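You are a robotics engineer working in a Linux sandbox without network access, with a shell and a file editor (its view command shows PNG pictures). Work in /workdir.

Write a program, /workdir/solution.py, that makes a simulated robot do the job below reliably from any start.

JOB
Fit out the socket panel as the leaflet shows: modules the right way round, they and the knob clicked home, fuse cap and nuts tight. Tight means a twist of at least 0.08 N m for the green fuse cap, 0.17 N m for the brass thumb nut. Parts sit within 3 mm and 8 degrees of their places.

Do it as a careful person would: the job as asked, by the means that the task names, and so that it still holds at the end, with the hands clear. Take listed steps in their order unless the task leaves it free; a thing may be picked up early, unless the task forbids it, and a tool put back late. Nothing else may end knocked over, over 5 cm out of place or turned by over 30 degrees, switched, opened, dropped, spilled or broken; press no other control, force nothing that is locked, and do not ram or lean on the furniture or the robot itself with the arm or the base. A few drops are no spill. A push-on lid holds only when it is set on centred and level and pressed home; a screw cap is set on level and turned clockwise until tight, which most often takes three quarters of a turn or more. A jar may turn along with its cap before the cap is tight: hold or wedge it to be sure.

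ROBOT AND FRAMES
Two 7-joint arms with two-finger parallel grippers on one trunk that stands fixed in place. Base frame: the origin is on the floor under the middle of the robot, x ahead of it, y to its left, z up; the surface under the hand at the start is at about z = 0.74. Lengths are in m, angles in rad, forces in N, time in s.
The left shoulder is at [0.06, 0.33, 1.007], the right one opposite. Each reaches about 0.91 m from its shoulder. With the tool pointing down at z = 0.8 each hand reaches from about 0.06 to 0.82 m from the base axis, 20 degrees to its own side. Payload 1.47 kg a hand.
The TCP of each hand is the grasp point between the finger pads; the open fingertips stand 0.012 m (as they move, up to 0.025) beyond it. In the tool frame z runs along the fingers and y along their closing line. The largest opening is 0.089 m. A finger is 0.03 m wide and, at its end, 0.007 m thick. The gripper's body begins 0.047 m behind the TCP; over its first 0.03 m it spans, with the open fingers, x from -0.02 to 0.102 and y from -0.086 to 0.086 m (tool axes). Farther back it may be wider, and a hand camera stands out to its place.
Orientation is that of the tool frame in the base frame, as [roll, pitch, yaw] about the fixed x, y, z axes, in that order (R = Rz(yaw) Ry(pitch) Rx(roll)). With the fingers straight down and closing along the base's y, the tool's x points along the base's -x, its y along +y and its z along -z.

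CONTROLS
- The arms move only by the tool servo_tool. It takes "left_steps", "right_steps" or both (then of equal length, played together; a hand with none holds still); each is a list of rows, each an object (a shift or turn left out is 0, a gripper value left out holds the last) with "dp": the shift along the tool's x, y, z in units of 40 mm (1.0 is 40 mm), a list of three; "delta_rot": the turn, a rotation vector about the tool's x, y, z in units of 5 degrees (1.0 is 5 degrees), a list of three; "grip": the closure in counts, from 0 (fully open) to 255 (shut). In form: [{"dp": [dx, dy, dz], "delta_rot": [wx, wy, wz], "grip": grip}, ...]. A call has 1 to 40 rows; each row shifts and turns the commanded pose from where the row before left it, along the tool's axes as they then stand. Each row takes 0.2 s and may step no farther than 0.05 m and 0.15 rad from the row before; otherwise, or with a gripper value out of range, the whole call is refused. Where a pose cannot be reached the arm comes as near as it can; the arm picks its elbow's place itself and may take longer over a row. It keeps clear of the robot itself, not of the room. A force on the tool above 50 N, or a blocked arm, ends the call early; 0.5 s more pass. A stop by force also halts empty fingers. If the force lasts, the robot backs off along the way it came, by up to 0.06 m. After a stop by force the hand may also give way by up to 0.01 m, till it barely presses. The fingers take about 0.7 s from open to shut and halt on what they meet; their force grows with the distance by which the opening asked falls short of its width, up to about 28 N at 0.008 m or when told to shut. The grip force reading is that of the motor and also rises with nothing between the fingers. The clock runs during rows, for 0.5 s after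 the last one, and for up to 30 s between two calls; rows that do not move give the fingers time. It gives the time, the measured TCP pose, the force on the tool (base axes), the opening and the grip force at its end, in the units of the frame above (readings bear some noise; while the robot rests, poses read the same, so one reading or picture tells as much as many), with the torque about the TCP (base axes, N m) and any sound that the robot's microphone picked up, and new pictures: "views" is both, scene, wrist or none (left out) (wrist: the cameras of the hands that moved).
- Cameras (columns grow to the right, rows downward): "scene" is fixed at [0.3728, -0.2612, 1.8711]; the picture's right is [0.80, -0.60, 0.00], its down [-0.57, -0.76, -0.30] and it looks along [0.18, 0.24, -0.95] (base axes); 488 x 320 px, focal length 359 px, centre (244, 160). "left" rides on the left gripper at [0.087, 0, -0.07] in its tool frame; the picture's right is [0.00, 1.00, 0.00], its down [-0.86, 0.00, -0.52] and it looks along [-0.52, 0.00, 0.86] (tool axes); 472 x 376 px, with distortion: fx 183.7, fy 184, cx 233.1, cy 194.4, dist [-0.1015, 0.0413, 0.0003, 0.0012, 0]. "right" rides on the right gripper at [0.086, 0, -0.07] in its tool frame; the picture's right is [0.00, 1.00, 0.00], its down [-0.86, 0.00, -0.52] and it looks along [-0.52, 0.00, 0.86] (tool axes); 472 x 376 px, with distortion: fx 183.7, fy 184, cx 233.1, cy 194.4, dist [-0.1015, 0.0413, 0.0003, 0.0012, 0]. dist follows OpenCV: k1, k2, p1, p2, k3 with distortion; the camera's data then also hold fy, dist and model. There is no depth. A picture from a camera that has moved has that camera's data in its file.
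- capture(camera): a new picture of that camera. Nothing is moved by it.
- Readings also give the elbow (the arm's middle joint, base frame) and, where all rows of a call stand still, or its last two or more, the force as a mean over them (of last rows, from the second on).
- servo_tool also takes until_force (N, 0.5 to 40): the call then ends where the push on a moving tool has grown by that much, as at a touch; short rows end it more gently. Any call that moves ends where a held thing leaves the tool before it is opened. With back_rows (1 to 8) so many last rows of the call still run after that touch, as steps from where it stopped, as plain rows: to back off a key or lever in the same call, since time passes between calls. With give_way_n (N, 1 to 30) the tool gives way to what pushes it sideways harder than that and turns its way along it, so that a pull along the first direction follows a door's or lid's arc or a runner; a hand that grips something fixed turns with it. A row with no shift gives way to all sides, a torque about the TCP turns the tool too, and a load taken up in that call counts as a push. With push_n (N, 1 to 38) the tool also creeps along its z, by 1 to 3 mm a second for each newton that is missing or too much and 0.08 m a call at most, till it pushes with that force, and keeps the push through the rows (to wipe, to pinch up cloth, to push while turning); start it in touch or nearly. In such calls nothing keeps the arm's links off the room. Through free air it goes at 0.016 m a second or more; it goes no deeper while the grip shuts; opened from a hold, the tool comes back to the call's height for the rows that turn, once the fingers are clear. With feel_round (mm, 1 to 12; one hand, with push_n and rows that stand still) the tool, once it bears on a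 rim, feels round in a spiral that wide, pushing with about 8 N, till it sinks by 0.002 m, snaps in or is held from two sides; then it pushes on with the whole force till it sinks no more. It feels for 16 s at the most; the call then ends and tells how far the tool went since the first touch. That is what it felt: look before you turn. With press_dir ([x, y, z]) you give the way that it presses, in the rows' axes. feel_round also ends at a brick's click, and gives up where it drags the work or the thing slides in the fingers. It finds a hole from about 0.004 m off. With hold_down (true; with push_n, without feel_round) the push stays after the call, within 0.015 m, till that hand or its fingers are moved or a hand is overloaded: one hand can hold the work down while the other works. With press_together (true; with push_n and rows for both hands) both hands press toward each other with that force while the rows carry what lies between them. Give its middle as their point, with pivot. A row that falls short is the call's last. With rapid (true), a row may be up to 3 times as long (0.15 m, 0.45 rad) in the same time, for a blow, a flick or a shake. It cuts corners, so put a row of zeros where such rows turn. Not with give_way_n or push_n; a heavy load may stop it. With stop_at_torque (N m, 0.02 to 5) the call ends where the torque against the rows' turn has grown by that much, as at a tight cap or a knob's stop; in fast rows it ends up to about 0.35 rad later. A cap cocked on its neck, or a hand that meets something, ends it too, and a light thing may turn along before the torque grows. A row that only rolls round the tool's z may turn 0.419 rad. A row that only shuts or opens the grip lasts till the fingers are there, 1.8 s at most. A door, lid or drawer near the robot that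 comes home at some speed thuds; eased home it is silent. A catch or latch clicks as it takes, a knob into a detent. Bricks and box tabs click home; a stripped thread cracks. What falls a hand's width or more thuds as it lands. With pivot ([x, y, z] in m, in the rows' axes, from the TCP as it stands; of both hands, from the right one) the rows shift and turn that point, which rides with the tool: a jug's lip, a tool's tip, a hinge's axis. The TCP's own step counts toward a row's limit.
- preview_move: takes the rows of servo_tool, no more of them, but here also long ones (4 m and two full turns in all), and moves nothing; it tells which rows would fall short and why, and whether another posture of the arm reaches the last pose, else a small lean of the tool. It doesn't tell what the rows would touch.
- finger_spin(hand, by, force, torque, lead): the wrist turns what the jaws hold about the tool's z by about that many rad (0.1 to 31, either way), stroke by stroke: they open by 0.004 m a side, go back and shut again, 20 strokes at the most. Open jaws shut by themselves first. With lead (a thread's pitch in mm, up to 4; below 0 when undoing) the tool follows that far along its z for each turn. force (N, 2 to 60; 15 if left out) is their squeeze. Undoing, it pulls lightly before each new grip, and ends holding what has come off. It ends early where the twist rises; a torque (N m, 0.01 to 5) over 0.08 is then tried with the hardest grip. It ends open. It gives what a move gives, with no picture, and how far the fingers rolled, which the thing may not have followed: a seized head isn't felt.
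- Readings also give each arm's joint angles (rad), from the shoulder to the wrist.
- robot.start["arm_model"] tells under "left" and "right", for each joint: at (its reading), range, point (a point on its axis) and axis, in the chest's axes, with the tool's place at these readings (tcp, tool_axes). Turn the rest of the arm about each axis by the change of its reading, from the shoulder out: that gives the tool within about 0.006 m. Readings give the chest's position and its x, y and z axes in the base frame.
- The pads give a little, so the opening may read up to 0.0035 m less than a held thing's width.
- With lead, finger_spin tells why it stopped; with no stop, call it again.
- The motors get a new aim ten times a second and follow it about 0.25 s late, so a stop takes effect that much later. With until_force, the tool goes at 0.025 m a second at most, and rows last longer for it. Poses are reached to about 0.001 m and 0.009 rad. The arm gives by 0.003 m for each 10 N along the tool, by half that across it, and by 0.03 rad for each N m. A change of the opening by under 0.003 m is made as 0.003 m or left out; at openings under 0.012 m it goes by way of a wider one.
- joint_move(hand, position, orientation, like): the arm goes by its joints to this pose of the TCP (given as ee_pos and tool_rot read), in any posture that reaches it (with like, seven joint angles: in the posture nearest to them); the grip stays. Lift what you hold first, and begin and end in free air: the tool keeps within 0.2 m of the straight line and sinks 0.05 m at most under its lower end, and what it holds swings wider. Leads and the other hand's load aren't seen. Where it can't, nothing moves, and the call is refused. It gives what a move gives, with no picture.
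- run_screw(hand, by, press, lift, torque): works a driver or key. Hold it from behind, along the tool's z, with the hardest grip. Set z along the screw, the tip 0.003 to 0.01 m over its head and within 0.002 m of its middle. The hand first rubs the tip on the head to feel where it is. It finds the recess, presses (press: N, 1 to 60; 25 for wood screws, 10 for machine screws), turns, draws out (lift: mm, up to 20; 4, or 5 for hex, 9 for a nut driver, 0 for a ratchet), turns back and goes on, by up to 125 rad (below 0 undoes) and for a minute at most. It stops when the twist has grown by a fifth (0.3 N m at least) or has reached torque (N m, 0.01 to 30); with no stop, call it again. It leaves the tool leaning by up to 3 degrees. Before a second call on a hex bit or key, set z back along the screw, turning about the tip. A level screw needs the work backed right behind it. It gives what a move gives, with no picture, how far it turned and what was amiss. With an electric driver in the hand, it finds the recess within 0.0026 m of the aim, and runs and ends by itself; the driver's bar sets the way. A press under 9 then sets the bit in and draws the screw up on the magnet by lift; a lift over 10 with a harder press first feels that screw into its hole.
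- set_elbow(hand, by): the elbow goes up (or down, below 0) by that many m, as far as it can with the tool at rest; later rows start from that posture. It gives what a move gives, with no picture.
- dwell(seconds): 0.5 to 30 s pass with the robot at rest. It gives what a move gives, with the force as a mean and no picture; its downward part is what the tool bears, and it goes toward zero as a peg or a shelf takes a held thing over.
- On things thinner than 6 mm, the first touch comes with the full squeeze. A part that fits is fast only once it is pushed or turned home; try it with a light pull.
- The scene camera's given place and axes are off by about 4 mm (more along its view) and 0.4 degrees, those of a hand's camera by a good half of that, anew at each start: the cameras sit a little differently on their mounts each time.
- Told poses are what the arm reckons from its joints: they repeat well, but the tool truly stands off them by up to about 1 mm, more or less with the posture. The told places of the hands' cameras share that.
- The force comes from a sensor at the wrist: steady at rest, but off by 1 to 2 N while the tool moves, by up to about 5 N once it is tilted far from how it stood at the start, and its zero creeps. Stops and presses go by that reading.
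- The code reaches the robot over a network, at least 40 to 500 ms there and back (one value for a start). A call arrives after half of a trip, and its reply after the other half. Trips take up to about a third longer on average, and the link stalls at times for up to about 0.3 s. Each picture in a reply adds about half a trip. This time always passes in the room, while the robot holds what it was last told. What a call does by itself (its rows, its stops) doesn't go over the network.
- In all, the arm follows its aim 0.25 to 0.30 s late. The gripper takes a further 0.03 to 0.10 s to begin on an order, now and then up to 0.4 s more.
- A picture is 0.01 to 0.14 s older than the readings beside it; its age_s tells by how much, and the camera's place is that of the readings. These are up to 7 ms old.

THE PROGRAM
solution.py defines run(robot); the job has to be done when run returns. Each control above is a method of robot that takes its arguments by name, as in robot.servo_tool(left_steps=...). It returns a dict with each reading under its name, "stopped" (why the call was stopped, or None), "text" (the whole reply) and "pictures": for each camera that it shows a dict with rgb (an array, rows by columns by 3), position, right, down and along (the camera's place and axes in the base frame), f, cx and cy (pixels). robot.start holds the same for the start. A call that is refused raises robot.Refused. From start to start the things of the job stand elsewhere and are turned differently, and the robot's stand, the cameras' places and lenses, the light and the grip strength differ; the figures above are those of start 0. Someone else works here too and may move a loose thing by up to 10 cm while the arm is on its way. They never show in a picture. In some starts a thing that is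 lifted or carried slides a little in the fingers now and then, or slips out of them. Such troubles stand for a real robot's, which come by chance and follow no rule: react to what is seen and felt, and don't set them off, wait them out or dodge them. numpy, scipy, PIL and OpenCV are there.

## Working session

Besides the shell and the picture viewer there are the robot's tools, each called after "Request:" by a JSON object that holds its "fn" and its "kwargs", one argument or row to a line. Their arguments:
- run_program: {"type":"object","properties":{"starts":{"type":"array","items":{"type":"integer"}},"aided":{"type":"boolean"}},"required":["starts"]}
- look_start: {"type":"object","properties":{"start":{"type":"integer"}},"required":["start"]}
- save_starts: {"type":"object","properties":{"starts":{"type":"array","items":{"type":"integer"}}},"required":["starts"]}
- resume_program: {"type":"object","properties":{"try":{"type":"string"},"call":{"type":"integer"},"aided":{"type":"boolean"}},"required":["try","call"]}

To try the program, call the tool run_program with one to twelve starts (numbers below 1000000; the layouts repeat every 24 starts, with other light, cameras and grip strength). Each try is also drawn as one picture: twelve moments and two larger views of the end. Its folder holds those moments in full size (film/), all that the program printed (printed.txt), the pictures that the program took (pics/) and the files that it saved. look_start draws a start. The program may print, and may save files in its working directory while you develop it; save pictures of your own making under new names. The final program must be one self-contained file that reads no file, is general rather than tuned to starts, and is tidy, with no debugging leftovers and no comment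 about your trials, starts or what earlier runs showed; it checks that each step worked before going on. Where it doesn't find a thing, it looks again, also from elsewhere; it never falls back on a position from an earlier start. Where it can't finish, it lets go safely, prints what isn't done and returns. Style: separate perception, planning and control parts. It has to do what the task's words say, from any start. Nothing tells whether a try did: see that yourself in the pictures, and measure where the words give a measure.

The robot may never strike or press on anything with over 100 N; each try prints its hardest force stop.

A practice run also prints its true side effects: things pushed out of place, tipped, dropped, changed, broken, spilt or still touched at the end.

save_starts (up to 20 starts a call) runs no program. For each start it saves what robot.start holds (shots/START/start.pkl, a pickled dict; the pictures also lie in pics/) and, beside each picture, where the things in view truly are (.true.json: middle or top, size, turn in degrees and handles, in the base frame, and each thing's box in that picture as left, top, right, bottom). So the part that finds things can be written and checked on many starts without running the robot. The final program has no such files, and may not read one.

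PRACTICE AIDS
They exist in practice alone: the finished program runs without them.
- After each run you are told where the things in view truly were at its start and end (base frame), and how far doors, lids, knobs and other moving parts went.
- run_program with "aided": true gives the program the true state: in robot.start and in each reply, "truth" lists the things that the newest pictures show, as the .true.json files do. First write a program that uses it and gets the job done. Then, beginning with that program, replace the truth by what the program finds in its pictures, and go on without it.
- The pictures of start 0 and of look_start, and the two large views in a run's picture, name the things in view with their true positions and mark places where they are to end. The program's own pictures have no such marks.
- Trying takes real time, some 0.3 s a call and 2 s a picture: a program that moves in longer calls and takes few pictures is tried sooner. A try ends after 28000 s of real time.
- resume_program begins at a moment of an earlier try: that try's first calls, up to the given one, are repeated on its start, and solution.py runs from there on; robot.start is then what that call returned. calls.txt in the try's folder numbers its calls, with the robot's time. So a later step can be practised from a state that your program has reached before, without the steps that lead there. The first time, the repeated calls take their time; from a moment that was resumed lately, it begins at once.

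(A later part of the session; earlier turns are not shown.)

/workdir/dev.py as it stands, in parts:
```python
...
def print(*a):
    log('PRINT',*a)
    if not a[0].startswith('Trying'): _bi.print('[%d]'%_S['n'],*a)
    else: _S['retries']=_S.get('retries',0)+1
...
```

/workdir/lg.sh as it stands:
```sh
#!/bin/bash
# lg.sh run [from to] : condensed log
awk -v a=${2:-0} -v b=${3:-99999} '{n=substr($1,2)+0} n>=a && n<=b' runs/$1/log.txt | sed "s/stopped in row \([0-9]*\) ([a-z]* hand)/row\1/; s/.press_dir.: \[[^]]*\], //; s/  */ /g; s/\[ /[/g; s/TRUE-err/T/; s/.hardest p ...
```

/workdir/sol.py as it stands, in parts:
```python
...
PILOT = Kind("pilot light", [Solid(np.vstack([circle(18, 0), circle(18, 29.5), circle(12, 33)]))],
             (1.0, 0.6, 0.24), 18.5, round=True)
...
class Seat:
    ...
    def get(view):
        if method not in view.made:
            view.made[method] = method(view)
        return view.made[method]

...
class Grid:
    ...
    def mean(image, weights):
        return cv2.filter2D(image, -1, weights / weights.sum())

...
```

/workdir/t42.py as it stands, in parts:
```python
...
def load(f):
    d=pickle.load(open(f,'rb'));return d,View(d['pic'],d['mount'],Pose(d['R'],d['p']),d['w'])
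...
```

```bash
cd /workdir && cat src/29_bench.py
```

```text
# The free part of the bench top, in the panel's frame: a wall bounds it on the right.
BENCH_LOW, BENCH_HIGH = np.array([-0.32, -0.595]), np.array([0.48, 0.95])
MAP = Grid(2 * MM, (0.1, -0.85), (1.15, 1.15))


class Bench:
    """What is known of the bench: the panel with what is fitted to it, the loose parts, and the rest."""

    def __init__(self, panel):
        self.panel = panel
        self.fitted, self.loose, self.fixtures = [], [], []
        self.misses = []  # the kinds and places at which a close look did not bear a sighting out
        self.rack, self.fuse_in_stand = None, True
        far, left, _ = np.moveaxis(panel.inverse()(MAP.at_height(TABLE_Z)), -1, 0)
        self.on_bench = far > BENCH_LOW[0]
        self.middle_area = np.abs(left) < 0.31
        self.leaflet_area = self.middle_area & (far > 0.27)
        out_of_sight = (left > 0.72) & (far > -0.04)
        self.walls = np.select([left < BENCH_LOW[1], out_of_sight], [2.0, 1.0], TABLE_Z)
        self._set_clutter(TABLE_Z + 0.06 + 0.05 * (left > 0.45))

    def _set_clutter(self, heights):
        """The leaflet leans back as a ramp from its foot on; seen against it, low things seem tall."""
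        heights = np.where(self.middle_area, np.minimum(heights, TABLE_Z + 0.06), heights)
        behind = np.logical_or.accumulate(self.leaflet_area & (heights > TABLE_Z + MM), axis=0)
        behind = ndimage.binary_opening(behind, np.ones((1, round(0.04 / MAP.cell))))
        ramp = TABLE_Z + 0.01 + 2.7 * MAP.cell * behind.cumsum(axis=0)
        self.clutter = np.where(behind, ramp, np.where(self.on_bench, heights, TABLE_Z)).astype(np.float32)

    def assembly(self):
        """The shapes of the panel and of what is fitted to it, with their poses in the panel's frame."""
        return [(PANEL, Pose()), (PANEL_FITTINGS, Pose())] + [(kind.shape, pose) for kind, pose in self.fitted]

    def shapes(self, without=None):
        return ([(shape, self.panel * pose) for shape, pose in self.assembly()] + self.fixtures
                + [(part.kind.shape, part.pose) for part in self.loose if part is not without])

    def heights(self, without=None):
        """The height of all known things over each cell of the map."""
        heights = self.walls.astype(np.float32)
        tops = [pose(solid.corners) for shape, pose in self.shapes(without) for solid in shape.solids]
        for corners in sorted(tops, key=lambda c: c[:, 2].max()):
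            cv2.fillConvexPoly(heights, MAP.outline(corners), float(corners[:, 2].max()), shift=4)
        return heights

    def view_of(self, part, view):
        """The view, knowing of the things that stand between its camera and the part."""
        around = part.centre + (part.pose(part.kind.skin) - part.centre) * (1.6, 1.6, 1)
        return view.behind([(shape, pose) for shape, pose in self.shapes(part) if shape is not RACK and any(
            solid.hides(pose.inverse()(around), pose.inverse()(view.eye)).any() for solid in shape.solids)])

    def of_kind(self, kind):
        return [part for part in self.loose if part.kind is kind]

    def sees_fuse_in_stand(self, views):
        for stand in self.of_kind(FUSE_STAND):
            pose = stand.pose * FUSE_IN_STAND
            near = [view.behind([(FUSE_STAND.body, stand.pose)]) for view in best_views(pose(FUSE.shape.high), views)]
            self.fuse_in_stand = slide_search(FUSE.body, pose, near, MM, MM)[0] > 0.26
        return self.fuse_in_stand

    def _grid(self, cell):
        """A grid over the free part of the bench, and the heights of the known things on it."""
        grid = Grid(cell, self.panel.p[:2] + BENCH_LOW, self.panel.p[:2] + BENCH_HIGH)
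        return grid, self.heights()[MAP.index(grid.xy)]

    def _is_new(self, part):
        """Whether the part is not one of the known ones, nor inside one; a thick part may lie in a plate's window."""
        thickness = part.kind.size.min()
        for other in self.loose + [Part(kind, self.panel * pose) for kind, pose in self.fitted]:
            if other.kind is part.kind and np.linalg.norm(other.centre - part.centre) < 22 * MM:
                return False
            outside = (other.kind.solids[0].planes @ np.r_[other.pose.inverse()(part.centre), 1]).max()
            if outside < 0.3 * thickness and not (other.kind in PLATES and thickness > other.kind.size[2]):
                return False
        return True

    def find_parts(self, wanted, views, near, radius, least=GOOD_MATCH):
        """Adds what the views show of the wanted parts within radius of near; tells whether they show any.

        wanted maps each kind to its number; least is the match that a part needs. Pale parts are not looked for
        on the leaflet.
        """
        def possible(kind, places):
            far, left, _ = np.moveaxis(self.panel.inverse()(places), -1, 0)
            cells, off_its_pictures = MAP.index(places), (far < 0.31) | (np.abs(left) > 0.15)
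            low = self.clutter[cells] < TABLE_Z + np.where(left < 0.52, 0.115, MM)  # other kits stand to the left
            free = np.where(self.leaflet_area[cells], off_its_pictures & (min(kind.colour) < 1), low)
            return free & (np.linalg.norm((places - near)[..., :2], axis=-1) < radius)

        (grid, heights), found, known = self._grid(2.5 * MM), [], len(self.loose)
        for kind in wanted:
            if kind in PLATES:
                others = [known for known in self.shapes() if any(known[0] is plate.shape for plate in PLATES)]
                found.append(find_plate(kind, views, (TABLE_Z + RACK.high[2], TABLE_Z), others))
            elif kind is FUSE:
                fine, tops = self._grid(1.5 * MM)
                bare = np.maximum(tops, self.clutter[MAP.index(fine.xy)]) < TABLE_Z + MM
                bare &= possible(kind, fine.at_height(TABLE_Z))
                found += [finder(views, fine, self.shapes(), bare) for finder in (find_lying_fuse, find_standing_fuse)]
            else:
                places = [place for place in sightings(kind, views, grid, TABLE_Z)
                          if heights[grid.index(place)] < place[2] and possible(kind, place)]
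                found += [examine(kind, place, views, TABLE_Z) for place in places[:60]]
        found = [part for part in found if part and part.match > FAIR_MATCH]
        for part in found:
            if not part.sure:
                orient(part)
            misses = sum(kind is part.kind and np.linalg.norm(at - part.centre) < 0.02 for kind, at in self.misses)
            part.match += (GOOD_MATCH - FAIR_MATCH) * (bool(part.sure and part.kind.marks) - 0.4 * misses)
        for part in sorted(found, key=lambda part: -part.match):
            if part.match > least and self._is_new(part) and len(self.of_kind(part.kind)) < wanted[part.kind]:
                self.loose.append(part)
        return len(self.loose) > known

    def perches(self, kind, views, near):
        """Parts of the kind as they seem to lie on or beside the known things about the point near, best first."""
        grid, heights = self._grid(2 * MM)
        beside = ndimage.maximum_filter(heights, round(0.05 / grid.cell))
        tiles = (np.indices(grid.shape) % 6 == 0).all(axis=0) & (beside > TABLE_Z + MM) & (beside < 1)
        floors = heights, ndimage.maximum_filter(heights, round(kind.size.min() / grid.cell))
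        places = np.unique(np.vstack([np.dstack([grid.xy, floor])[tiles] for floor in floors]), axis=0)
        masks = {view: cv2.GaussianBlur(np.float32(likeness(kind, view.colours())), (0, 0), 2) for view in views}
        shares = blend(places + 0.7 * kind.size.min() * EZ, views, lambda view, pixels: sample(masks[view], pixels))
        ranks = np.minimum(shares, 0.3) - 1.5 * np.linalg.norm((places - near)[:, :2], axis=1)
        places = [places[k] for k in np.argsort(-ranks) if shares[k] > 0.08][:60]
        found = [examine(kind, place + 0.5 * kind.size.min() * EZ, views, place[2]) for place in places]
        best = []
        for part in sorted((part for part in found if part), key=lambda part: -part.match):
            if self._is_new(part) and all(np.linalg.norm(part.centre - other.centre) > 0.025 for other in best):
                best.append(part)
        return best

    def find_perched(self, guess, views):
        """Adds the part that close views show perched about where the guess is; tells whether they do."""
        part = examine_perched(guess.kind, guess.centre, [self.view_of(guess, view) for view in views])
        if part.match > 0.28 and self._is_new(part):
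            self.loose.append(part)
        return part in self.loose

    def find_surroundings(self, views):
        """Places the rack under the narrow plate and maps whatever else stands on the bench."""
        for plate in self.of_kind(NARROW_PLATE):
            self.rack = level_pose(*plate.pose.p[:2], TABLE_Z, heading(plate.pose.R[:, 0]))
            self.fixtures.append((RACK, self.rack))
        coarse = Grid(4 * MM, MAP.low, MAP.xy[-1, -1] + MM)
        heights = ndimage.grey_opening(clutter_heights(views, self.shapes(), coarse), size=3)
        self._set_clutter(heights[coarse.index(MAP.xy)])

    def locate_panel(self, view, near, radius):
        """The panel's pose as one close view shows it around a point, which is given in the panel's frame."""
        shape = Shape.joined(self.assembly()[:1] + self.assembly()[2:], near, radius)
        return fit_pose(shape, self.panel, [view], level_spread(1.5 * MM, 0.3 * DEG))
```

```bash
cd /workdir && cp sol.py solution.py && cat > t61.py <<'E'
import glob,re,numpy as np,collections
C=collections.Counter();n=0
for f in sorted(glob.glob('runs/0[2-4]*/log.txt')):
    if int(f[5:8])<21: continue
    txt=open(f).read()
    for blk in txt.split('===== ')[1:]:
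        name=blk.split(' at ')[0][4:]
        for m in re.finditer(r'\[(\d+) \d+s\] HELD (\S+) tool d \[(.*?)\] r \[.*?\] ?(?:TRUE-err \[(.*?)\] yaw \S+ tilt (\S+))?',blk):
            n+=1
            if not m[4]: continue
            d=np.array(m[3].split(),float);e=np.array(m[4].split(),float)
            if np.hypot(*e[:2])>2.6 or abs(e[2])>3: print(f[5:-8],m[1],name,'match',m[2],'d',d,'err',e,'tilt',m[5])
        if name in('socket','charger','timer','white switch','red switch','pilot light','timer knob'):
            touch=len(re.findall(r"'push_n': 38.* w0\.\d| w1\.\d.*'push_n': 38",blk))+len(re.findall(r"'push_n': 38.* w1\.\d ",blk))
            C[name,'snap' if 'snap' in blk else 'NOSNAP','tips' if touch else '']+=1
            if 'snap' not in blk or touch: print('   ',f[5:-8],name,'snap' in blk,touch,blk.split('\n')[1][:8])
print(n)
for k in sorted(C): print(k,C[k])
E
python3 t61.py
```

```text
021_start5 389 timer knob match 0.51 d [-0.9  0.1 -0. ] err [-1.7 -2.5  0.1] tilt 89
022_start16 407 charger match 0.27 d [-7.4 -0.   0. ] err [-6.8  0.4  7.6] tilt 2
022_start16 418 charger match 0.25 d [-3.5  0.   0. ] err [-10.5  -0.3   7.2] tilt 0
022_start16 429 charger match 0.26 d [-2.6 -0.   0. ] err [-12.6   0.5   7.1] tilt 0
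    023_start16 socket True 1 [47 117s
    023_start16 timer knob True 1 [383 799
    023_start18 timer knob True 1 [281 541
023_start20 192 white switch match 0.39 d [-0.1  0.1  0. ] err [ 0.5 -1.4  5. ] tilt 95
023_start21 324 pilot light match 0.57 d [-6.1  0.   1.9] err [-0.7 -2.9 -6.4] tilt 1
    023_start21 timer knob True 1 [364 625
023_start22 181 white switch match 0.44 d [1.3 0.3 0. ] err [ 1.7 -1.3  4.4] tilt 0
    023_start23 socket True 1 [30 51s]
    023_start23 pilot light True 1 [238 453
024_start17 409 fuse match 0.14 d [0. 0. 0.] err [ 5.1 -4.8 -2.7] tilt 0
026_start6 73 fuse match 0.47 d [0. 0. 0.] err [ -2.5  -8.4 -13.7] tilt 0
027_start19 252 white switch match 0.56 d [-0.5 -0.3 -0. ] err [ 1.4  2.2 -0. ] tilt 0
    027_start20 pilot light True 1 [279 458
027_start24 340 white switch match 0.30 d [1.6 0.1 0. ] err [ 1.  -2.5  3.1] tilt 1
    027_start24 white switch False 0 [451 737
    027_start27 socket True 1 [30 51s]
    027_start27 pilot light False 0 [251 455
    027_start29 pilot light True 1 [273 472
    027_start30 timer knob True 1 [360 638
    029_start27 pilot light True 1 [286 480
    029_start32 pilot light True 1 [410 640
029_start32 706 thumb nut match 0.36 d [1.1 0.  0. ] err [ 2.5  2.2 -0.1] tilt 180
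030_start38 170 timer match 0.46 d [-0.3  0.3  0. ] err [-1.5 -2.2 -0.2] tilt 90
030_start38 210 timer match 0.49 d [-0.8  0.1 -0. ] err [-0.6  0.1  8.6] tilt 180
030_start38 263 timer match 0.36 d [-2.9 -0.2  0. ] err [  1.4   0.1 -11.4] tilt 179
030_start38 344 timer match 0.29 d [ 1.4 -0.1  0. ] err [-1.8  0.2 10.5] tilt 90
030_start38 381 timer match 0.24 d [-0.9  0.1 -0. ] err [-2.3 -9.8  4. ] tilt 91
030_start38 425 timer match 0.27 d [-0.7  0.  -0. ] err [0.2 0.2 9.2] tilt 90
    030_start38 timer False 0 [119 241
    030_start38 timer knob False 0 [748 133
    030_start39 socket False 0 [55 133s
030_start40 375 pilot light match 0.63 d [-3.1  0.2  3.8] err [-0.1  0.1 -4.5] tilt 90
030_start42 231 white switch match 0.54 d [-1.  -0.2 -0. ] err [ 0.  -2.7 -0.6] tilt 0
030_start42 405 red switch match 0.31 d [-0.3  0.1 -0. ] err [0.4 3.2 0.1] tilt 0
    030_start42 timer knob True 1 [477 891
    030_start44 socket False 0 [78 179s
    030_start45 pilot light True 1 [258 558
    031_start38 timer False 0 [169 284
    032_start50 timer knob True 1 [474 734
    032_start52 pilot light True 1 [260 442
    032_start53 timer knob True 1 [405 654
    032_start54 pilot light True 1 [287 464
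    032_start63 pilot light True 1 [267 444
    032_start68 timer knob True 1 [402 680
038_start16 94 thumb nut match 0.41 d [-4.2 -0.   1.2] err [ 0.3  1.1 -3.1] tilt 164
038_start16 126 thumb nut match 0.40 d [ 1.4 -0.1  0. ] err [ 3.8  0.9 -0.4] tilt 180
038_start16 134 thumb nut match 0.35 d [ 0.1 -0.   0. ] err [2.9 3.2 0.2] tilt 180
038_start42 152 thumb nut match 0.37 d [1.3 0.1 0. ] err [-0.9 -0.6  3.7] tilt 103
038_start50 171 thumb nut match 0.40 d [-0.1  0.1  0. ] err [ 2.5  1.5 -0.2] tilt 180
038_start50 205 thumb nut match 0.40 d [0.8 0.1 0. ] err [-0.3 -0.4  3.1] tilt 103
038_start50 345 thumb nut match 0.38 d [0.3 0.1 0. ] err [ 0.  -1.   3.1] tilt 103
038_start88 126 thumb nut match 0.40 d [ 1.4 -0.   0. ] err [ 3.9 -0.3 -0. ] tilt 180
038_start88 134 thumb nut match 0.37 d [ 0.2 -0.1  0. ] err [ 3.2  2.8 -0.3] tilt 180
039_start31 457 red switch match 0.35 d [-1.6 -0.2 -0. ] err [ 0.9 -3.4 -0.6] tilt 1
    039_start31 timer knob True 1 [482 893
039_start32 462 pilot light match 0.45 d [-0.4 -0.1 -0. ] err [-2.7  0.8  0. ] tilt 180
    039_start32 pilot light False 1 [375 598
    039_start32 timer knob True 1 [498 778
    039_start50 timer knob True 1 [488 748
    039_start75 timer knob True 1 [355 618
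    039_start90 pilot light True 1 [247 474
039_start90 592 thumb nut match 0.37 d [0.9 0.  0. ] err [-1.1  2.   3.8] tilt 103
    040_start52 socket True 1 [79 156s
    040_start52 pilot light True 1 [276 510
040_start79 201 white switch match 0.38 d [ 1.1 -0.1  0. ] err [0.7 2.7 3.7] tilt 0
1873
('charger', 'snap', '') 64
('pilot light', 'NOSNAP', '') 1
('pilot light', 'NOSNAP', 'tips') 1
('pilot light', 'snap', '') 47
('pilot light', 'snap', 'tips') 11
('red switch', 'snap', '') 64
('socket', 'NOSNAP', '') 2
('socket', 'snap', '') 179
('socket', 'snap', 'tips') 4
('timer', 'NOSNAP', '') 2
('timer', 'snap', '') 62
('timer knob', 'NOSNAP', '') 1
('timer knob', 'snap', '') 48
('timer knob', 'snap', 'tips') 12
('white switch', 'NOSNAP', '') 1
('white switch', 'snap', '') 239
```

```bash
cd /workdir && for a in "039_start32 484 498" "039_start31 505 525" "039_start50 510 535" "040_start52 318 345"; do echo "== $a"; ./lg.sh $a | grep -v "view\|PANEL\|joint" | cut -c1-190 | tail -14; done
```

```text
== 039_start32 484 498
492 HELD 0.41 tool d [0.7 -0.2 0. ] r [-0. -0. -0.] T [0.1 0.2 -0.2] yaw -90.0 tilt 0 foot 0.786
494 l 12 {uf: 4} p [528.3 213.1 809.3] F [0.8 -0.4 -0.5] w22.1 [row8: TOUCH]
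494 OFFERED d[0.4 0.3 10.2] r[-0.02, -0.17, -0.28]
495 l 13 {push_n: 38, gw: 2} p [528.2 213.2 798.6] F [-0.7 0.4 36.9] w22.1 [heard: snap]
496 l 8 {push_n: 1, gw: 1} p [528. 213.2 798.6] F [2. -1.7 0.8] w22.1 
498 ===== the timer knob at 86 mm in the wide row real 852
498 PLAN right (686.5 -318.8 766.8 tw1 ln-0) w24/38 -> (402.6 0.0 766.8 tw45 ln-0) relay 1.04
== 039_start31 505 525
505 r 9 {uf: 4} p [596.4 107. 822.9] F [0.3 -2. -0.1] w23.6 [row6: TOUCH]
505 OFFERED d[0.1 0. 7.4] r[-0.23, -0.07, 0.28]
506 r 5 {push_n: 10, feel_round: 4} p [596.2 106.7 816.8] F [0.1 -1.6 1.2] w23.6 [the right went: [-0.0005, -0.0007, -0.0064], row5: SANK]
507 r 13 {push_n: 38, gw: 2} p [597.8 107.7 811.2] F [0. -1.5 36.9] w23.6 
508 r 13 {push_n: 38, gw: 2} p [597.6 107.4 811.5] F [0.4 -1.2 0.5] w23.6 [row13: the arm was blocked (hand on something outside)]
509 r 8 {push_n: 1, gw: 1} p [597.8 107.6 811.5] F [0. -1.5 1.7] w23.6 
515 l 13 {uf: 3} p [595.6 105.7 827.8] F [-0.6 0.4 0.8] w0.0 [row13: TOUCH]
516 l 13 {push_n: 38, gw: 2} p [595.1 105.7 826.2] F [-1. 0.2 37. ] w0.0 [heard: snap]
517 l 8 {push_n: 1, gw: 1} p [589.7 108. 826.7] F [0.6 -1.1 2.4] w0.0 
518 ===== the fuse at 142 mm in the wide row real 1000
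518 PLAN left (684.2 337.8 789.5 tw-1 ln-0) w6/20 -> (595.4 162.6 815.5 tw-15 ln0) SEATS 0.03
521 AGAIN True 0.63/0.78 d[0.2 -0.3 -0. ] r[0.0, 0.0, -0.61] T [-0.6 -0.5 -2. ] yaw 119.0 tilt 0 foot 0.744
523 l 5 {uf: 5} p [684.3 337.2 789.4] F [-0.5 0.5 0. ] w19.9 
== 039_start50 510 535
510 HELD 0.40 tool d [-1.7 -0.3 0. ] r [-0. 0. 0.] T [-0.5 -0. -0.1] yaw -1.0 tilt 0 foot 0.812
512 r 9 {uf: 4} p [597.6 6.8 816.1] F [-0.4 0.5 0.6] w23.9 [row8: TOUCH]
512 OFFERED d[-0.1 -0. 1.4] r[0.09, -0.08, 0.15]
513 r 13 {push_n: 38, gw: 2} p [599.4 7.6 811.7] F [-3. -1. 38.6] w23.9 
514 r 13 {push_n: 38, gw: 2} p [599.3 7.5 811.7] F [-1. 0.6 37.6] w23.9 
515 r 8 {push_n: 1, gw: 1} p [598.6 7.1 811.8] F [1.2 3.1 1.6] w23.9 
521 l 13 {uf: 3} p [596.2 6.3 828.1] F [0.3 -0.2 0.5] w0.0 [row13: TOUCH]
522 l 13 {push_n: 38, gw: 2} p [596.4 6.5 826.5] F [0.2 -0.6 36.9] w0.0 [heard: snap]
523 l 8 {push_n: 1, gw: 1} p [592. 9.3 827.3] F [1.8 -1.3 2.3] w0.0 
524 ===== the fuse at 142 mm in the wide row real 882
524 PLAN left (711.9 233.5 791.8 tw-10 ln10) w6/20 -> (593.0 64.4 817.8 tw-30 ln10) SEATS 0.05
527 AGAIN True 0.63/0.88 d[0.4 1. 0. ] r[0.0, -0.0, 0.45] T [0.8 0.9 -2. ] yaw 111.0 tilt 0 foot 0.744
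529 l 5 {uf: 5} p [712.3 234.4 791.9] F [0.1 -0.5 -0.1] w20.0 
== 040_start52 318 345
320 HELD 0.55 tool d [0.3 -0.4 0. ] r [-0. 0. -0.] T [-0.9 0.3 -0.5] yaw -88.0 tilt 0 foot 0.771
321 r 6 {uf: 5} p [348.9 -21.1 773. ] F [-0.5 -0.8 0.1] w18.1 
322 r 7 {uf: 3} p [349.1 -20.9 766.6] F [-0.5 -0.7 0.2] w18.1 [row5: TOUCH]
324 PLAN left (343.0 -0.0 783.9 tw-45 ln-0) w18/32 -> (528.8 6.2 797.9 tw-30 ln0) SEATS 0.01
327 AGAIN True 0.63/0.76 d[1.4 0.6 -0. ] r[0.0, 0.0, 0.0] T [0.4 0.5 0.5] yaw -89.0 tilt 0 foot 0.74
329 l 6 {uf: 5} p [344.6 0.3 783.6] F [0. 0.2 0. ] w30.7 
337 HELD 0.47 tool d [0.7 0. 0. ] r [-0. -0. -0.] T [0.5 -0.2 0.5] yaw -74.0 tilt 0 foot 0.786
339 l 12 {uf: 4} p [528.7 6. 809.1] F [-0.1 0.5 0. ] w18.1 [row7: TOUCH]
339 OFFERED d[0.2 -0.2 11.5] r[-0.08, 0.05, -0.07]
340 l 13 {push_n: 20, gw: 2} p [529.7 5.5 802.4] F [-1.3 1.8 19.6] w18.1 
341 l 13 {push_n: 38, gw: 2} p [530.2 5.1 795.6] F [-0.6 1.4 38.3] w18.1 
342 l 13 {push_n: 38, gw: 2} p [530.2 5.1 795.5] F [0.6 0.1 39.1] w18.1 
343 l 8 {push_n: 1, gw: 1} p [529.4 5.9 796.1] F [3.2 -1.7 1. ] w18.1 
```

```bash
cd /workdir && for a in "039_start32 375 480"; do echo "== $a"; ./lg.sh $a | grep -v "view\|PANEL\|joint" | cut -c1-200 | tail -48; done; ls runs/039_start32/pics | grep png | tr '\n' ' ' | cut -c600-1200
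```

```text
== 039_start32 375 480
378 PLAN left (580.5 393.8 770.3 tw-74 ln-18) w18/32 -> (348.1 20.5 765.6 tw255 ln72) relay 1.54
382 AGAIN True 0.54/0.74 d[0.1 -0.1 -0. ] r[-0.0, -0.0, 0.48] T [-0.8 0.5 -0. ] yaw -74.0 tilt 90 foot 0.74
384 l 6 {uf: 5} p [580.8 393.8 770.7] F [0.2 0.1 0.3] w31.6 
389 POSTURE-DIFF [20. -1. -2. 145. -12. 43. -57.]
392 POSTURE-DIFF [47. 4. 0. 138. -0. 37. -58.]
398 l 2 p [347.8 21.2 796.2] F [-0.8 0.6 -0.2] w0.0 [row2: the held thing left the tool]
398 PRINT Trying again: the left arm was row2: the held thing left the tool.
403 POSTURE-DIFF [45. -4. -0. 133. 19. 49. -88.]
409 SEARCHED pilot light [(0.58, , array([339.3, -12.8, 749. ]), T [0.3 1.2 -0. ] yaw -13.0 tilt 90 foot 0.738)]
411 AGAIN True 0.65/0.89 d[-0.3 0.3 -0. ] r[0.0, -0.0, 0.27] T [0.1 1.4 -0. ] yaw -13.0 tilt 90 foot 0.738
411 ORIENT True [-0.2 -1. -0. ] [-1. 0.2 -0. ]
411 PLAN right (337.0 -21.6 770.3 tw256 ln-18) w18/32 -> (353.2 -58.4 765.6 tw120 ln72) relay 1.36
415 AGAIN True 0.58/0.81 d[0.3 -0.8 -0. ] r[-0.0, 0.0, 0.41] T [0.5 0.4 -0. ] yaw -13.0 tilt 90 foot 0.738
417 r 6 {uf: 5} p [337.5 -22.5 770.2] F [-0.6 0.6 -0.6] w32.3 
421 PRINT Trying again: the right arm was stopped (right hand): the held thing left the tool.
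430 SEARCHED pilot light [(0.42, , array([358.4, -51.4, 756.5]), T [0.4 0.6 0.5] yaw -43.0 tilt 180 foot 0.74)]
433 AGAIN True 0.66/0.90 d[0.2 0.7 -0. ] r[-0.0, 0.0, 12.03] T [0.6 1.4 0.5] yaw -43.0 tilt 180 foot 0.74
433 ORIENT False [-0. -0. -1.] [1. 0.2 -0. ]
435 AGAIN True 0.76/0.47 d[-0.2 -0.6 -0. ] r[-0.0, -0.0, -0.17] T [0.3 0.7 0.5] yaw -43.0 tilt 180 foot 0.74
435 ORIENT False [0. -0. -1.] [1. 0.3 -0. ]
437 AGAIN True 0.76/0.45 d[-0.2 0.1 -0. ] r[-0.0, -0.0, 11.97] T [0.2 0.9 0.5] yaw -43.0 tilt 180 foot 0.74
437 ORIENT False [0. -0. -1.] [0.9 0.5 -0. ]
439 AGAIN True 0.69/0.89 d[-0.1 0.4 -0. ] r[-0.0, -0.0, 11.91] T [0.2 1.2 0.5] yaw -43.0 tilt 180 foot 0.74
439 ORIENT False [0. -0. -1.] [0.8 0.6 -0. ]
441 AGAIN True 0.67/0.86 d[-0.4 0.2 0. ] r[-0.0, -0.0, 6.12] T [-0.1 1.1 0.5] yaw -43.0 tilt 180 foot 0.74
441 ORIENT False [0. -0. -1.] [0.7 0.7 -0. ]
443 AGAIN True 0.75/0.50 d[0.2 -0.3 -0. ] r[-0.0, -0.0, -0.07] T [0.4 0.6 0.5] yaw -43.0 tilt 180 foot 0.74
443 ORIENT False [0. -0. -1.] [0.7 0.7 -0. ]
445 AGAIN True 0.69/0.88 d[-0.3 0.9 0. ] r[-0.0, -0.0, -11.94] T [0.1 1.7 0.5] yaw -43.0 tilt 180 foot 0.74
445 ORIENT False [0. -0. -1.] [0.8 0.6 -0. ]
447 AGAIN True 0.75/0.49 d[0.2 -0.3 -0. ] r[-0.0, -0.0, -12.02] T [0.5 0.7 0.5] yaw -43.0 tilt 180 foot 0.74
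447 ORIENT False [-0. 0. 1.] [0.9 0.4 -0. ]
447 PLAN left (358.8 -51.8 783.9 tw-52 ln-0) w18/32 -> (529.0 156.0 797.9 tw-15 ln-0) SEATS 0.14
451 AGAIN True 0.48/0.73 d[-1.8 2.5 -0. ] r[0.0, 0.0, 0.0] T [-0.9 2.8 0.5] yaw -43.0 tilt 180 foot 0.74
453 l 6 {uf: 5} p [357.1 -49.7 783.8] F [-0.4 0. 0.5] w31.6 
462 HELD 0.45 tool d [-0.4 -0.1 -0. ] r [-0. 0. 0.] T [-2.7 0.8 0. ] yaw -6.0 tilt 180 foot 0.786
464 l 12 {uf: 4} p [529.2 156.1 812.1] F [-0.3 -0.2 0.4] w18.0 [row5: TOUCH]
464 OFFERED d[-0.4 0.2 14.3] r[0.12, 0.09, 0.01]
465 l 5 {push_n: 10, feel_round: 4} p [526.9 156.2 798. ] F [-0.8 0. 1.4] w18.0 [the left went: [-0.0014, 0.001, -0.013], row5: SANK]
466 l 13 {push_n: 38, gw: 2} p [528.3 155.8 794.9] F [-1.7 1.4 38.4] w18.0 
467 l 13 {push_n: 38, gw: 2} p [528.3 155.8 794.9] F [0.1 0.3 37.4] w18.0 
468 l 8 {push_n: 1, gw: 1} p [527.2 156.5 795.1] F [1. -0.9 1.6] w18.0 
473 l 13 {uf: 3} p [528.6 156.7 810.8] F [-0.7 0. 0.5] w0.0 [row13: TOUCH]
474 l 13 {push_n: 38, gw: 2} p [530.5 155.8 810.5] F [0.2 -0.2 36.6] w0.0 
475 l 8 {push_n: 1, gw: 1} p [523.2 158.7 811.3] F [-0.3 -0.3 0.8] w0.0 
476 ===== the red switch at 142 mm in the narrow row real 822
476 PLAN left (674.9 357.6 784.3 tw13 ln0) w22/36 -> (529.0 213.0 798.3 tw0 ln-0) SEATS 0.03
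479 AGAIN True 0.66/0.85 d[0.1 -0.6 -0. ] r[-0.0, -0.0, -0.63] T [-1. 0. 0.5] yaw -78.0 tilt 0 foot 0.74
301_left.png 314_left.png 323_right.png 335_right.png 344_left.png 354_left.png 365_left.png 368_left.png 388_left.png 397_left.png 408_left.png 421_left.png 425_left.png 447_right.png 449_right.png 453_left.png 455_left.png 460_right.png 470_right.png 472_right.png 475_left.png 478_right.png 480_right.png 482_right.png 485_right.png 487_right.png 489_right.png 491_right.png 493_right.png 497_left.png 508_left.png 526_left.png 540_left.png 550_right.png 563_right.png 572_left.png 583_left.png 600_left.png 611_left.png 622_left.png 639_left.png 646_left.png 658_left.png 680_left.png 691_left.png
```

```bash
cd /workdir
cat > pilots.py <<'E'
# closest picture of the seated pilot light, one tile per run
import glob,sys,json,cv2,numpy as np
def proj(j,P):
    l=np.array([j['right'],j['down'],j['along']])@(P-j['position'])
    if l[2]<.02: return None
    x,y=l[:2]/l[2];r=x*x+y*y;k=1+r*(j['dist'][0]+r*j['dist'][1]);return np.array([j['cx']+j['f']*x*k,j['cy']+j['fy']*y*k]),np.linalg.norm(l)
T=[]
for d in sorted(sum((glob.glob('runs/%s*'%a) for a in sys.argv[1:]),[]),key=lambda d:int(d.split('start')[1])):
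    best=None
    F=sorted(glob.glob(d+'/pics/*_[lr]*.png'),key=lambda f:int(f.split('/')[-1].split('_')[0]))
    for f in F[-24:]:
        j=json.load(open(f[:-3]+'json'));im=cv2.imread(f)
        for y in(-.08,-.03,.02,.07,.12):
            o=proj(j,np.array([.529,y+.0855,.785]))
            if o is None: continue
            (u,v),dist=o
            if not(35<u<437 and 35<v<290): continue
            c=np.float32(im[int(v)-5:int(v)+6,int(u)-5:int(u)+6]).reshape(-1,3)+1
            ok=((c[:,2]>1.25*c[:,1])&(c[:,1]>1.35*c[:,0])).mean()
            s=dist+.0002*np.hypot(u-236,v-190)+.3*(1-ok)
            if ok>.6 and(best is None or s<best[0]): best=(s,im,u,v,dist)
    if best is None: print('none',d);continue
    _,im,u,v,dist=best;h=int(.02/dist*184)
    c=np.float32(cv2.getRectSubPix(im,(2*h,2*h),(float(u),float(v))));c=np.uint8(np.clip(c*190/np.median(c[h-4:h+4,h-4:h+4,2]),0,255))
    c=cv2.resize(c,(170,170),interpolation=cv2.INTER_CUBIC);cv2.putText(c,d.split('start')[1],(2,18),0,.6,(255,0,0),2);T.append(c)
n=min(10,len(T))
while len(T)%n: T.append(T[0]*0)
cv2.imwrite('v/pilots.png',np.vstack([np.hstack(T[k:k+n]) for k in range(0,len(T),n)]))
E
python3 pilots.py 039_start32 033 034 035 041 042 043
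```

```text
none runs/035_start91
```

View /workdir/v/pilots.png

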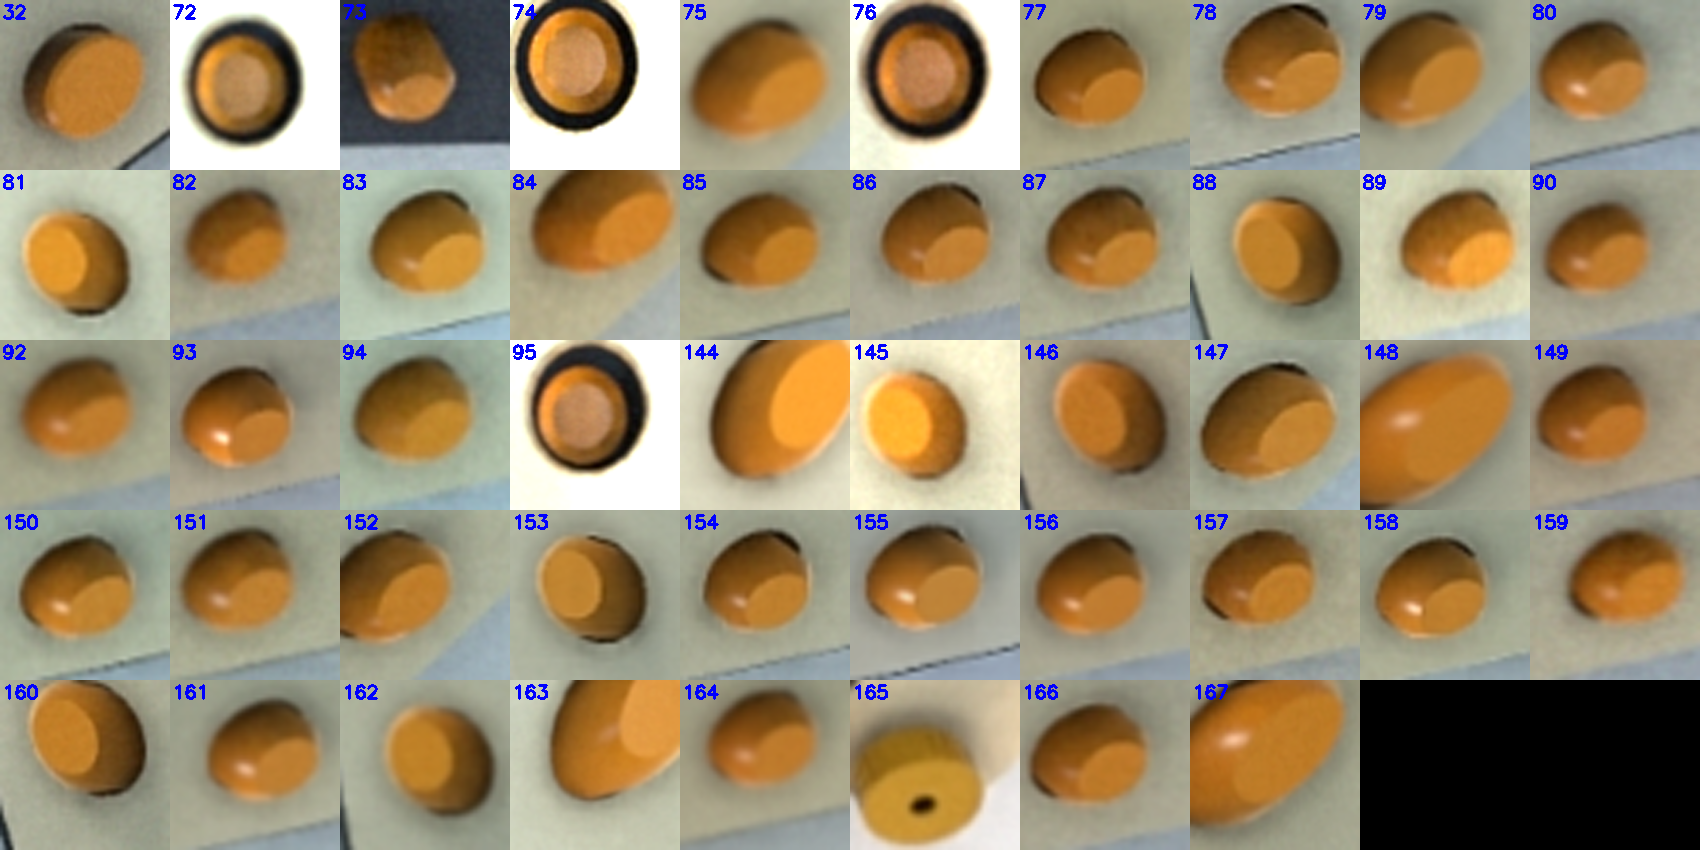

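```bash
cd /workdir && cat t45.py | head -30; cat > t62.py <<'E'
import glob,pickle,numpy as np
out=[]
for f in sorted(glob.glob('runs/0[234]*/v*.pkl')):
    x=pickle.load(open(f,'rb'))
    if not x.get('loose') or x['done']!=9: continue
    t=[t for t in x['truth'] if 'pilot' in t['name']]
    b=[l for l in x['loose'] if l[0]=='pilot light']
    if not t or not b: continue
    t=t[0]
    if 5<t['tilt']<175 or abs(t['foot_top_z'][0]-.74)>.002: continue
    c=np.array(t['centre']);d=np.array(x['pic']['position'])-c
    if np.linalg.norm(d)>.35: continue
    out.append((f,t['tilt'],c,x))
pickle.dump(out,open('standing.pkl','wb'))
print(len(out),sum(o[1]>90 for o in out),sorted({o[0][5:-9] for o in out if o[1]>90}))
E
python3 t62.py
```

```text
import pickle,cv2,numpy as np
from sol import *
def crescent(pose,view):
    """pose: tested face is at z=13"""
    eye=pose.inverse()(view.eye)
    arcs=np.array([circle(d,z,count=24)[np.arange(-4,5)] for d,z in ((11.5,13),(14,11.5),(18,10))])
    arcs=arcs+np.arange(-4.5,1.1,.5)[:,None,None,None]*MM*EX
    P=(pose*Pose(turn(heading(eye)*EZ)))(arcs);px=view.project(P)
    if not view.shows(P.reshape(-1,3),px.reshape(-1,2)).all(): return None
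    L=view.colours(px)[...,:2].mean(axis=3)
    return np.median(1-L[:,1]/np.minimum(L[:,0],L[:,2]),axis=1).max()
def hole(pose,view):
    xy=np.mgrid[-6:6.1:.5,-6:6.1:.5].reshape(2,-1).T;r=np.linalg.norm(xy,axis=1);xy,r=xy[r<6],r[r<6]
    L=view.colours(view.project(pose(np.c_[xy,np.full(len(xy),13)]*MM)));L=L[:,:2].mean(1)-L[:,2]
    ref=np.median(L[r>5]);return 2*np.sqrt(np.clip(1-L/ref,0,1).sum()*.25/np.pi)
rows=[];crops=[]
for f,mount,R,p in pickle.load(open('v/nutset.pkl','rb')):
    d=pickle.load(open(f,'rb'));v=View(d['pic'],mount,Pose(d['R'],d['p']),d['w'])
    pose=Pose(R,p)
    for q in pose,pose.turned(turn(np.pi*pose.R[:,0]),pose(NUT.body.centre)):
        m=q((0,0,.013));fa=unit(v.eye-m)@q.R[:,2]
        if fa<.45: continue
        c=crescent(q,v)
        if c is None: continue
        rows.append((fa,v.pixel_size(m)*1000,c,hole(q,v)))
        u,w=v.project(q(NUT.body.centre));r=int(.019/v.pixel_size(m))
        im=np.uint8(np.clip(d['pic']['rgb'][...,::-1]*(200/np.percentile(d['pic']['rgb'],70)),0,255))
        cr=cv2.resize(cv2.getRectSubPix(im,(2*r,2*r),(float(u),float(w))),(120,120),interpolation=cv2.INTER_CUBIC)
        cv2.putText(cr,f[5:-4].replace('_start','/'),(1,10),0,.38,(0,0,255),1);cv2.putText(cr,'f%.2f c%.2f h%.1f'%(fa,c,rows[-1][3]),(1,116),0,.38,(255,0,0),1);crops.append(cr)
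A=np.array(rows);np.set_printoptions(precision=2,suppress=True,linewidth=160)
74 9 ['039_start32']
```

```bash
cd /workdir && sed -n 297,490p src/30_plan.py
```

```text
@dataclass(eq=False)
class Grasp:
    """A way to take a part; hold is the tool's pose in the part's frame."""
    side: str
    hold: Pose
    width: float
    opening: float
    cost: float
    askew: bool = False


@dataclass(eq=False)
class Move:
    """A grasp and the pose that the part is to be brought to: in its seat, on the bench, or None for anywhere."""
    grasp: Grasp
    end: Pose
    cost: float
    seats: bool


def pinch(middle, yaw, lean, low, contact, width):
    """The tool's pose with the pads on a part at the height contact and their lowest corner at low."""
    R, slope, depth = hand_turn(yaw, lean), max(np.tan(abs(lean)), 1e-6), contact - low
    cover = min(depth / slope, 30 * MM / np.cos(lean) - depth * slope) - depth * slope
    way = 1 if lean >= 0 else -1
    corner = np.r_[middle[:2] - way * cover / 2 * np.array([np.cos(yaw), np.sin(yaw)]), low]
    return Pose(R, corner - R @ (-way * 15 * MM, 0, fingertip(width)))


def pinches(part, leans, grip_height, slides, askew):
    """Yields tool poses on the part, each with the width between the pads, a cost and whether it is askew."""
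    kind, corners = part.kind, part.pose(part.kind.body.corners)
    foot, top = corners[:, 2].min(), corners[:, 2].max()
    low = foot + grip_height if grip_height else max(foot + (0.1 if kind is FUSE else 1.5) * MM, top - 20 * MM)
    on_its_side = kind.round and abs(part.pose.R[2, 2]) < 0.5
    contact = part.centre[2] if on_its_side else low + 0.65 * (top - low)
    base = heading(part.pose.R[:, 2] if abs(part.pose.R[2, 2]) < 0.5 else part.pose.R[:, 0])
    for step in range(24):
        yaw, off = base + step * 15 * DEG, min(step % 6, -step % 6) if on_its_side or not kind.round else 0
        ahead, across = hand_turn(yaw, 0).T[:2]
        span = (part.corners - part.centre) @ across
        width = np.ptp(span)
        awkward = width > (2 * kind.size[0] if kind is FUSE else min(np.ptp(corners @ across), kind.size.max()) + MM)
        if (askew or not off) and width < 0.07:
            for lean in leans:
                for slide in slides:
                    middle = part.centre + slide * ahead + (span.min() + width / 2) * across
                    cost = 0.6 * lean ** 2 + 10 * abs(slide) + 0.3 * awkward + (0.5 + 0.15 * off if off else 0)
                    yield pinch(middle, yaw, lean, low, contact, width), width, cost, bool(off)


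def rib_pinches(plate):
    """Tool poses on the rib between the two middle windows of the wide plate."""
    for yaw in heading(plate.pose.R[:, 0]) + np.array([0, np.pi]):
        for lean in np.array([0, 10, 20, 30]) * DEG:
            pose = pinch(plate.centre, yaw, lean, plate.pose.p[2] + MM, plate.centre[2] + 2 * MM, 13 * MM)
            yield pose, 13 * MM, 0.6 * lean ** 2, False


def rate_grasps(part, candidates, room):
    """The candidates as grasps of either arm, best first."""
    grasps, back = [], part.pose.inverse()
    for pose, width, cost, askew in candidates:
        efforts = {side: room.effort(side, pose) for side in SIDES}
        if min(efforts.values()) > 4:
            continue
        closed = room.crowding(pose, width)
        crowding, opening = min((max(closed, room.crowding(pose, width + 2 * gap)) + extra, width + 2 * gap)
                                for gap, extra in ((7 * MM, 0), (4.5 * MM, 0.1), (2.5 * MM, 0.35)))
        grasps += [Grasp(side, back * pose, width, opening, cost + crowding + efforts[side], askew) for side in SIDES]
    return sorted(grasps, key=lambda grasp: grasp.cost)


def plan_seating(part, seat, room):
    """The best move that takes the part straight to its seat, or None."""
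    kind, target = part.kind, room.panel * seat.pose
    if part.upright:
        leans = {FUSE: (0, 10, 20, 30, 40), NARROW_PLATE: (0, 8, 15), WIDE_PLATE: (0, 8, 15)}.get(kind, (0,))
        slides = (0, -12, 12) if kind in PLATES else (0,) if kind.round else (0, -5, 5)
        candidates = pinches(part, np.array(leans) * DEG, kind.grip_height * MM,
                             np.array(slides) * MM, False)
    elif kind is FUSE:
        candidates = pinches(part, np.array([60, 66, 72]) * DEG, 0, [-11 * MM], False)
    else:
        return None
    ends = [target * level_pose(0, 0, 0, yaw) for yaw in np.arange(24 if kind.round else 1) * 15 * DEG]
    best = None
    for grasp in rate_grasps(part, candidates, room):
        if best and grasp.cost >= best.cost:
            break
        for end in ends:
            pose = end * grasp.hold
            cost = grasp.cost + room.effort(grasp.side, pose)
            if lean_of(pose) < 70 * DEG and (best is None or cost < best.cost):
                cost += room.crowding(pose, grasp.width + 6 * MM)
                if best is None or cost < best.cost:
                    best = Move(grasp, end, cost, True)
    return best


def plan_setting_down(kind, grasp, lean, room, count):
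    """Costs and poses, best first, in which the hand can set its part down while it leans by lean."""
    load, options, spots = grasp.hold.inverse()(kind.skin), [], room.free_spots()[:count]
    if kind in PLATES and room.rack and not grasp.askew:
        behind_panel = room.panel.inverse()(room.rack.p)[0]
        spots.append((-0.3, room.rack((max(0.135 - behind_panel, -4 * MM), 0, RACK.high[2]))))
    for spot_cost, spot in spots:
        for yaw in heading(room.panel.R[:, 0]) + np.arange(24) * 15 * DEG:
            R = hand_turn(yaw, lean) @ grasp.hold.R.T
            if kind in PLATES and R[:, 1] @ room.panel.R[:, 1] < 0.985:
                continue
            end = resting(kind, R, spot, spot[2])
            pose = end * grasp.hold
            cost = spot_cost + room.effort(grasp.side, pose)
            if cost < 3:
                options.append((cost + room.crowding(pose, grasp.width + 10 * MM, load), end))
    return sorted(options, key=lambda option: option[0])


def fetching_grasps(part, room):
    """The grasps for moving the part as it lies; one that lies close by something is taken by the pads' edges."""
    def rated(leans, slides, grip_height=0.0):
        candidates = pinches(part, np.array(leans) * DEG, grip_height, np.array(slides) * MM, part.kind not in PLATES)
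        return rate_grasps(part, candidates, room)

    if part.kind is WIDE_PLATE:
        return rate_grasps(part, rib_pinches(part), room)
    if part.kind is NARROW_PLATE:
        return rated((15, 25, 35), (0, -20, 20), MM)
    grasps = rated(range(0, 51, 10), (0, -5, 5))
    if grasps and grasps[0].cost > 0.8:
        grasps += rated((0, 15, 30), (-8, 8, -11, 11, -13.5, 13.5))
    return sorted(grasps, key=lambda grasp: grasp.cost)


def standing_up_grasps(part, room):
    """The grasps in which a quarter turn about the closing line, camera upward, brings the part's top nearer to up.

    A nut is too low for leaning pads; it is tipped as far as the hand can go, and topples the rest of the way.
    """
    def suits(pose, width):
        top, camera_side = part.pose.R[:, 2], turn(yaw_of(pose) * EZ)[:, 0]
        over_bench = (pose(finger_points(width)) @ camera_side).min() - (part.corners @ camera_side).min()
        return over_bench > 2.5 * MM and max(top @ camera_side, -top[2]) > 0.85

    leans = np.array([-5] if part.kind is NUT else [-25, -18]) * DEG
    candidates = pinches(part, leans, 1.5 * MM, np.arange(0, 14, 2.6) * MM, False)
    return rate_grasps(part, [(pose, width, cost, part.kind is NUT) for pose, width, cost, _ in candidates
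                              if suits(pose, width)], room)


def plan_rescue(part, room):
    """The move that takes a perched part as well as it can be got at, or None."""
    kind, height = part.kind, np.ptp(part.corners[:, 2])
    candidates = [(*rib[:3], True) for rib in rib_pinches(part)] if kind is WIDE_PLATE and part.upright else []
    for share in (0, 0.3, 0.5, 0.7):
        candidates += [(pose, width + 3 * MM, cost + share, True) for pose, width, cost, _ in pinches(
            part, np.array([0, 15, 30]) * DEG, share * height, np.array([0, -6, 6]) * MM, kind not in PLATES)]
    return next((Move(grasp, None, grasp.cost, False) for grasp in rate_grasps(part, candidates, room)), None)


def cost_to_go(part, seat, room):
    """About what it will cost to bring the part to its seat."""
    move = plan_seating(part, seat, room)
    costs = [move.cost if move else np.inf]
    if not part.upright and part.kind is not FUSE:
        relays = 2 if part.pose.R[2, 2] < -0.85 else 1
        costs += [relays * RELAY_COST + grasp.cost for grasp in standing_up_grasps(part, room)[:1]]
    return min(costs + [6.0])


def plan_move(part, seat, room):
    """The next move for the part: to its seat, or to the bench in front of the panel on the way there."""
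    if part.perched:
        return plan_rescue(part, room)
    best = plan_seating(part, seat, room)
    if best and (best.cost < RELAY_COST or (part.kind is FUSE and part.upright)):
        return best
    kind = part.kind
    ways = [(grasp, 0) for grasp in fetching_grasps(part, room)[:3]]
    if not part.upright and kind is not FUSE:
        ways = [(grasp, np.pi / 2) for grasp in standing_up_grasps(part, room)[:3]] + ways
    at_present = cost_to_go(part, seat, room)
    for grasp, tip in ways:
        lean = min(lean_to_camera(part.pose * grasp.hold) + tip, 72 * DEG)
        least = grasp.cost + RELAY_COST + (0 if tip or part.upright or kind is FUSE else RELAY_COST)
        for cost, end in plan_setting_down(kind, grasp, lean, room, 12 if tip or kind in PLATES else 5)[:20]:
            if best and least + cost > best.cost - 0.45:
                break
            afterwards = cost_to_go(Part(kind, end), seat, room)
            cost += grasp.cost + RELAY_COST + afterwards
            if (tip or afterwards < at_present - 0.2) and (best is None or cost < best.cost):
                best = Move(grasp, end, cost, False)
    return best
```

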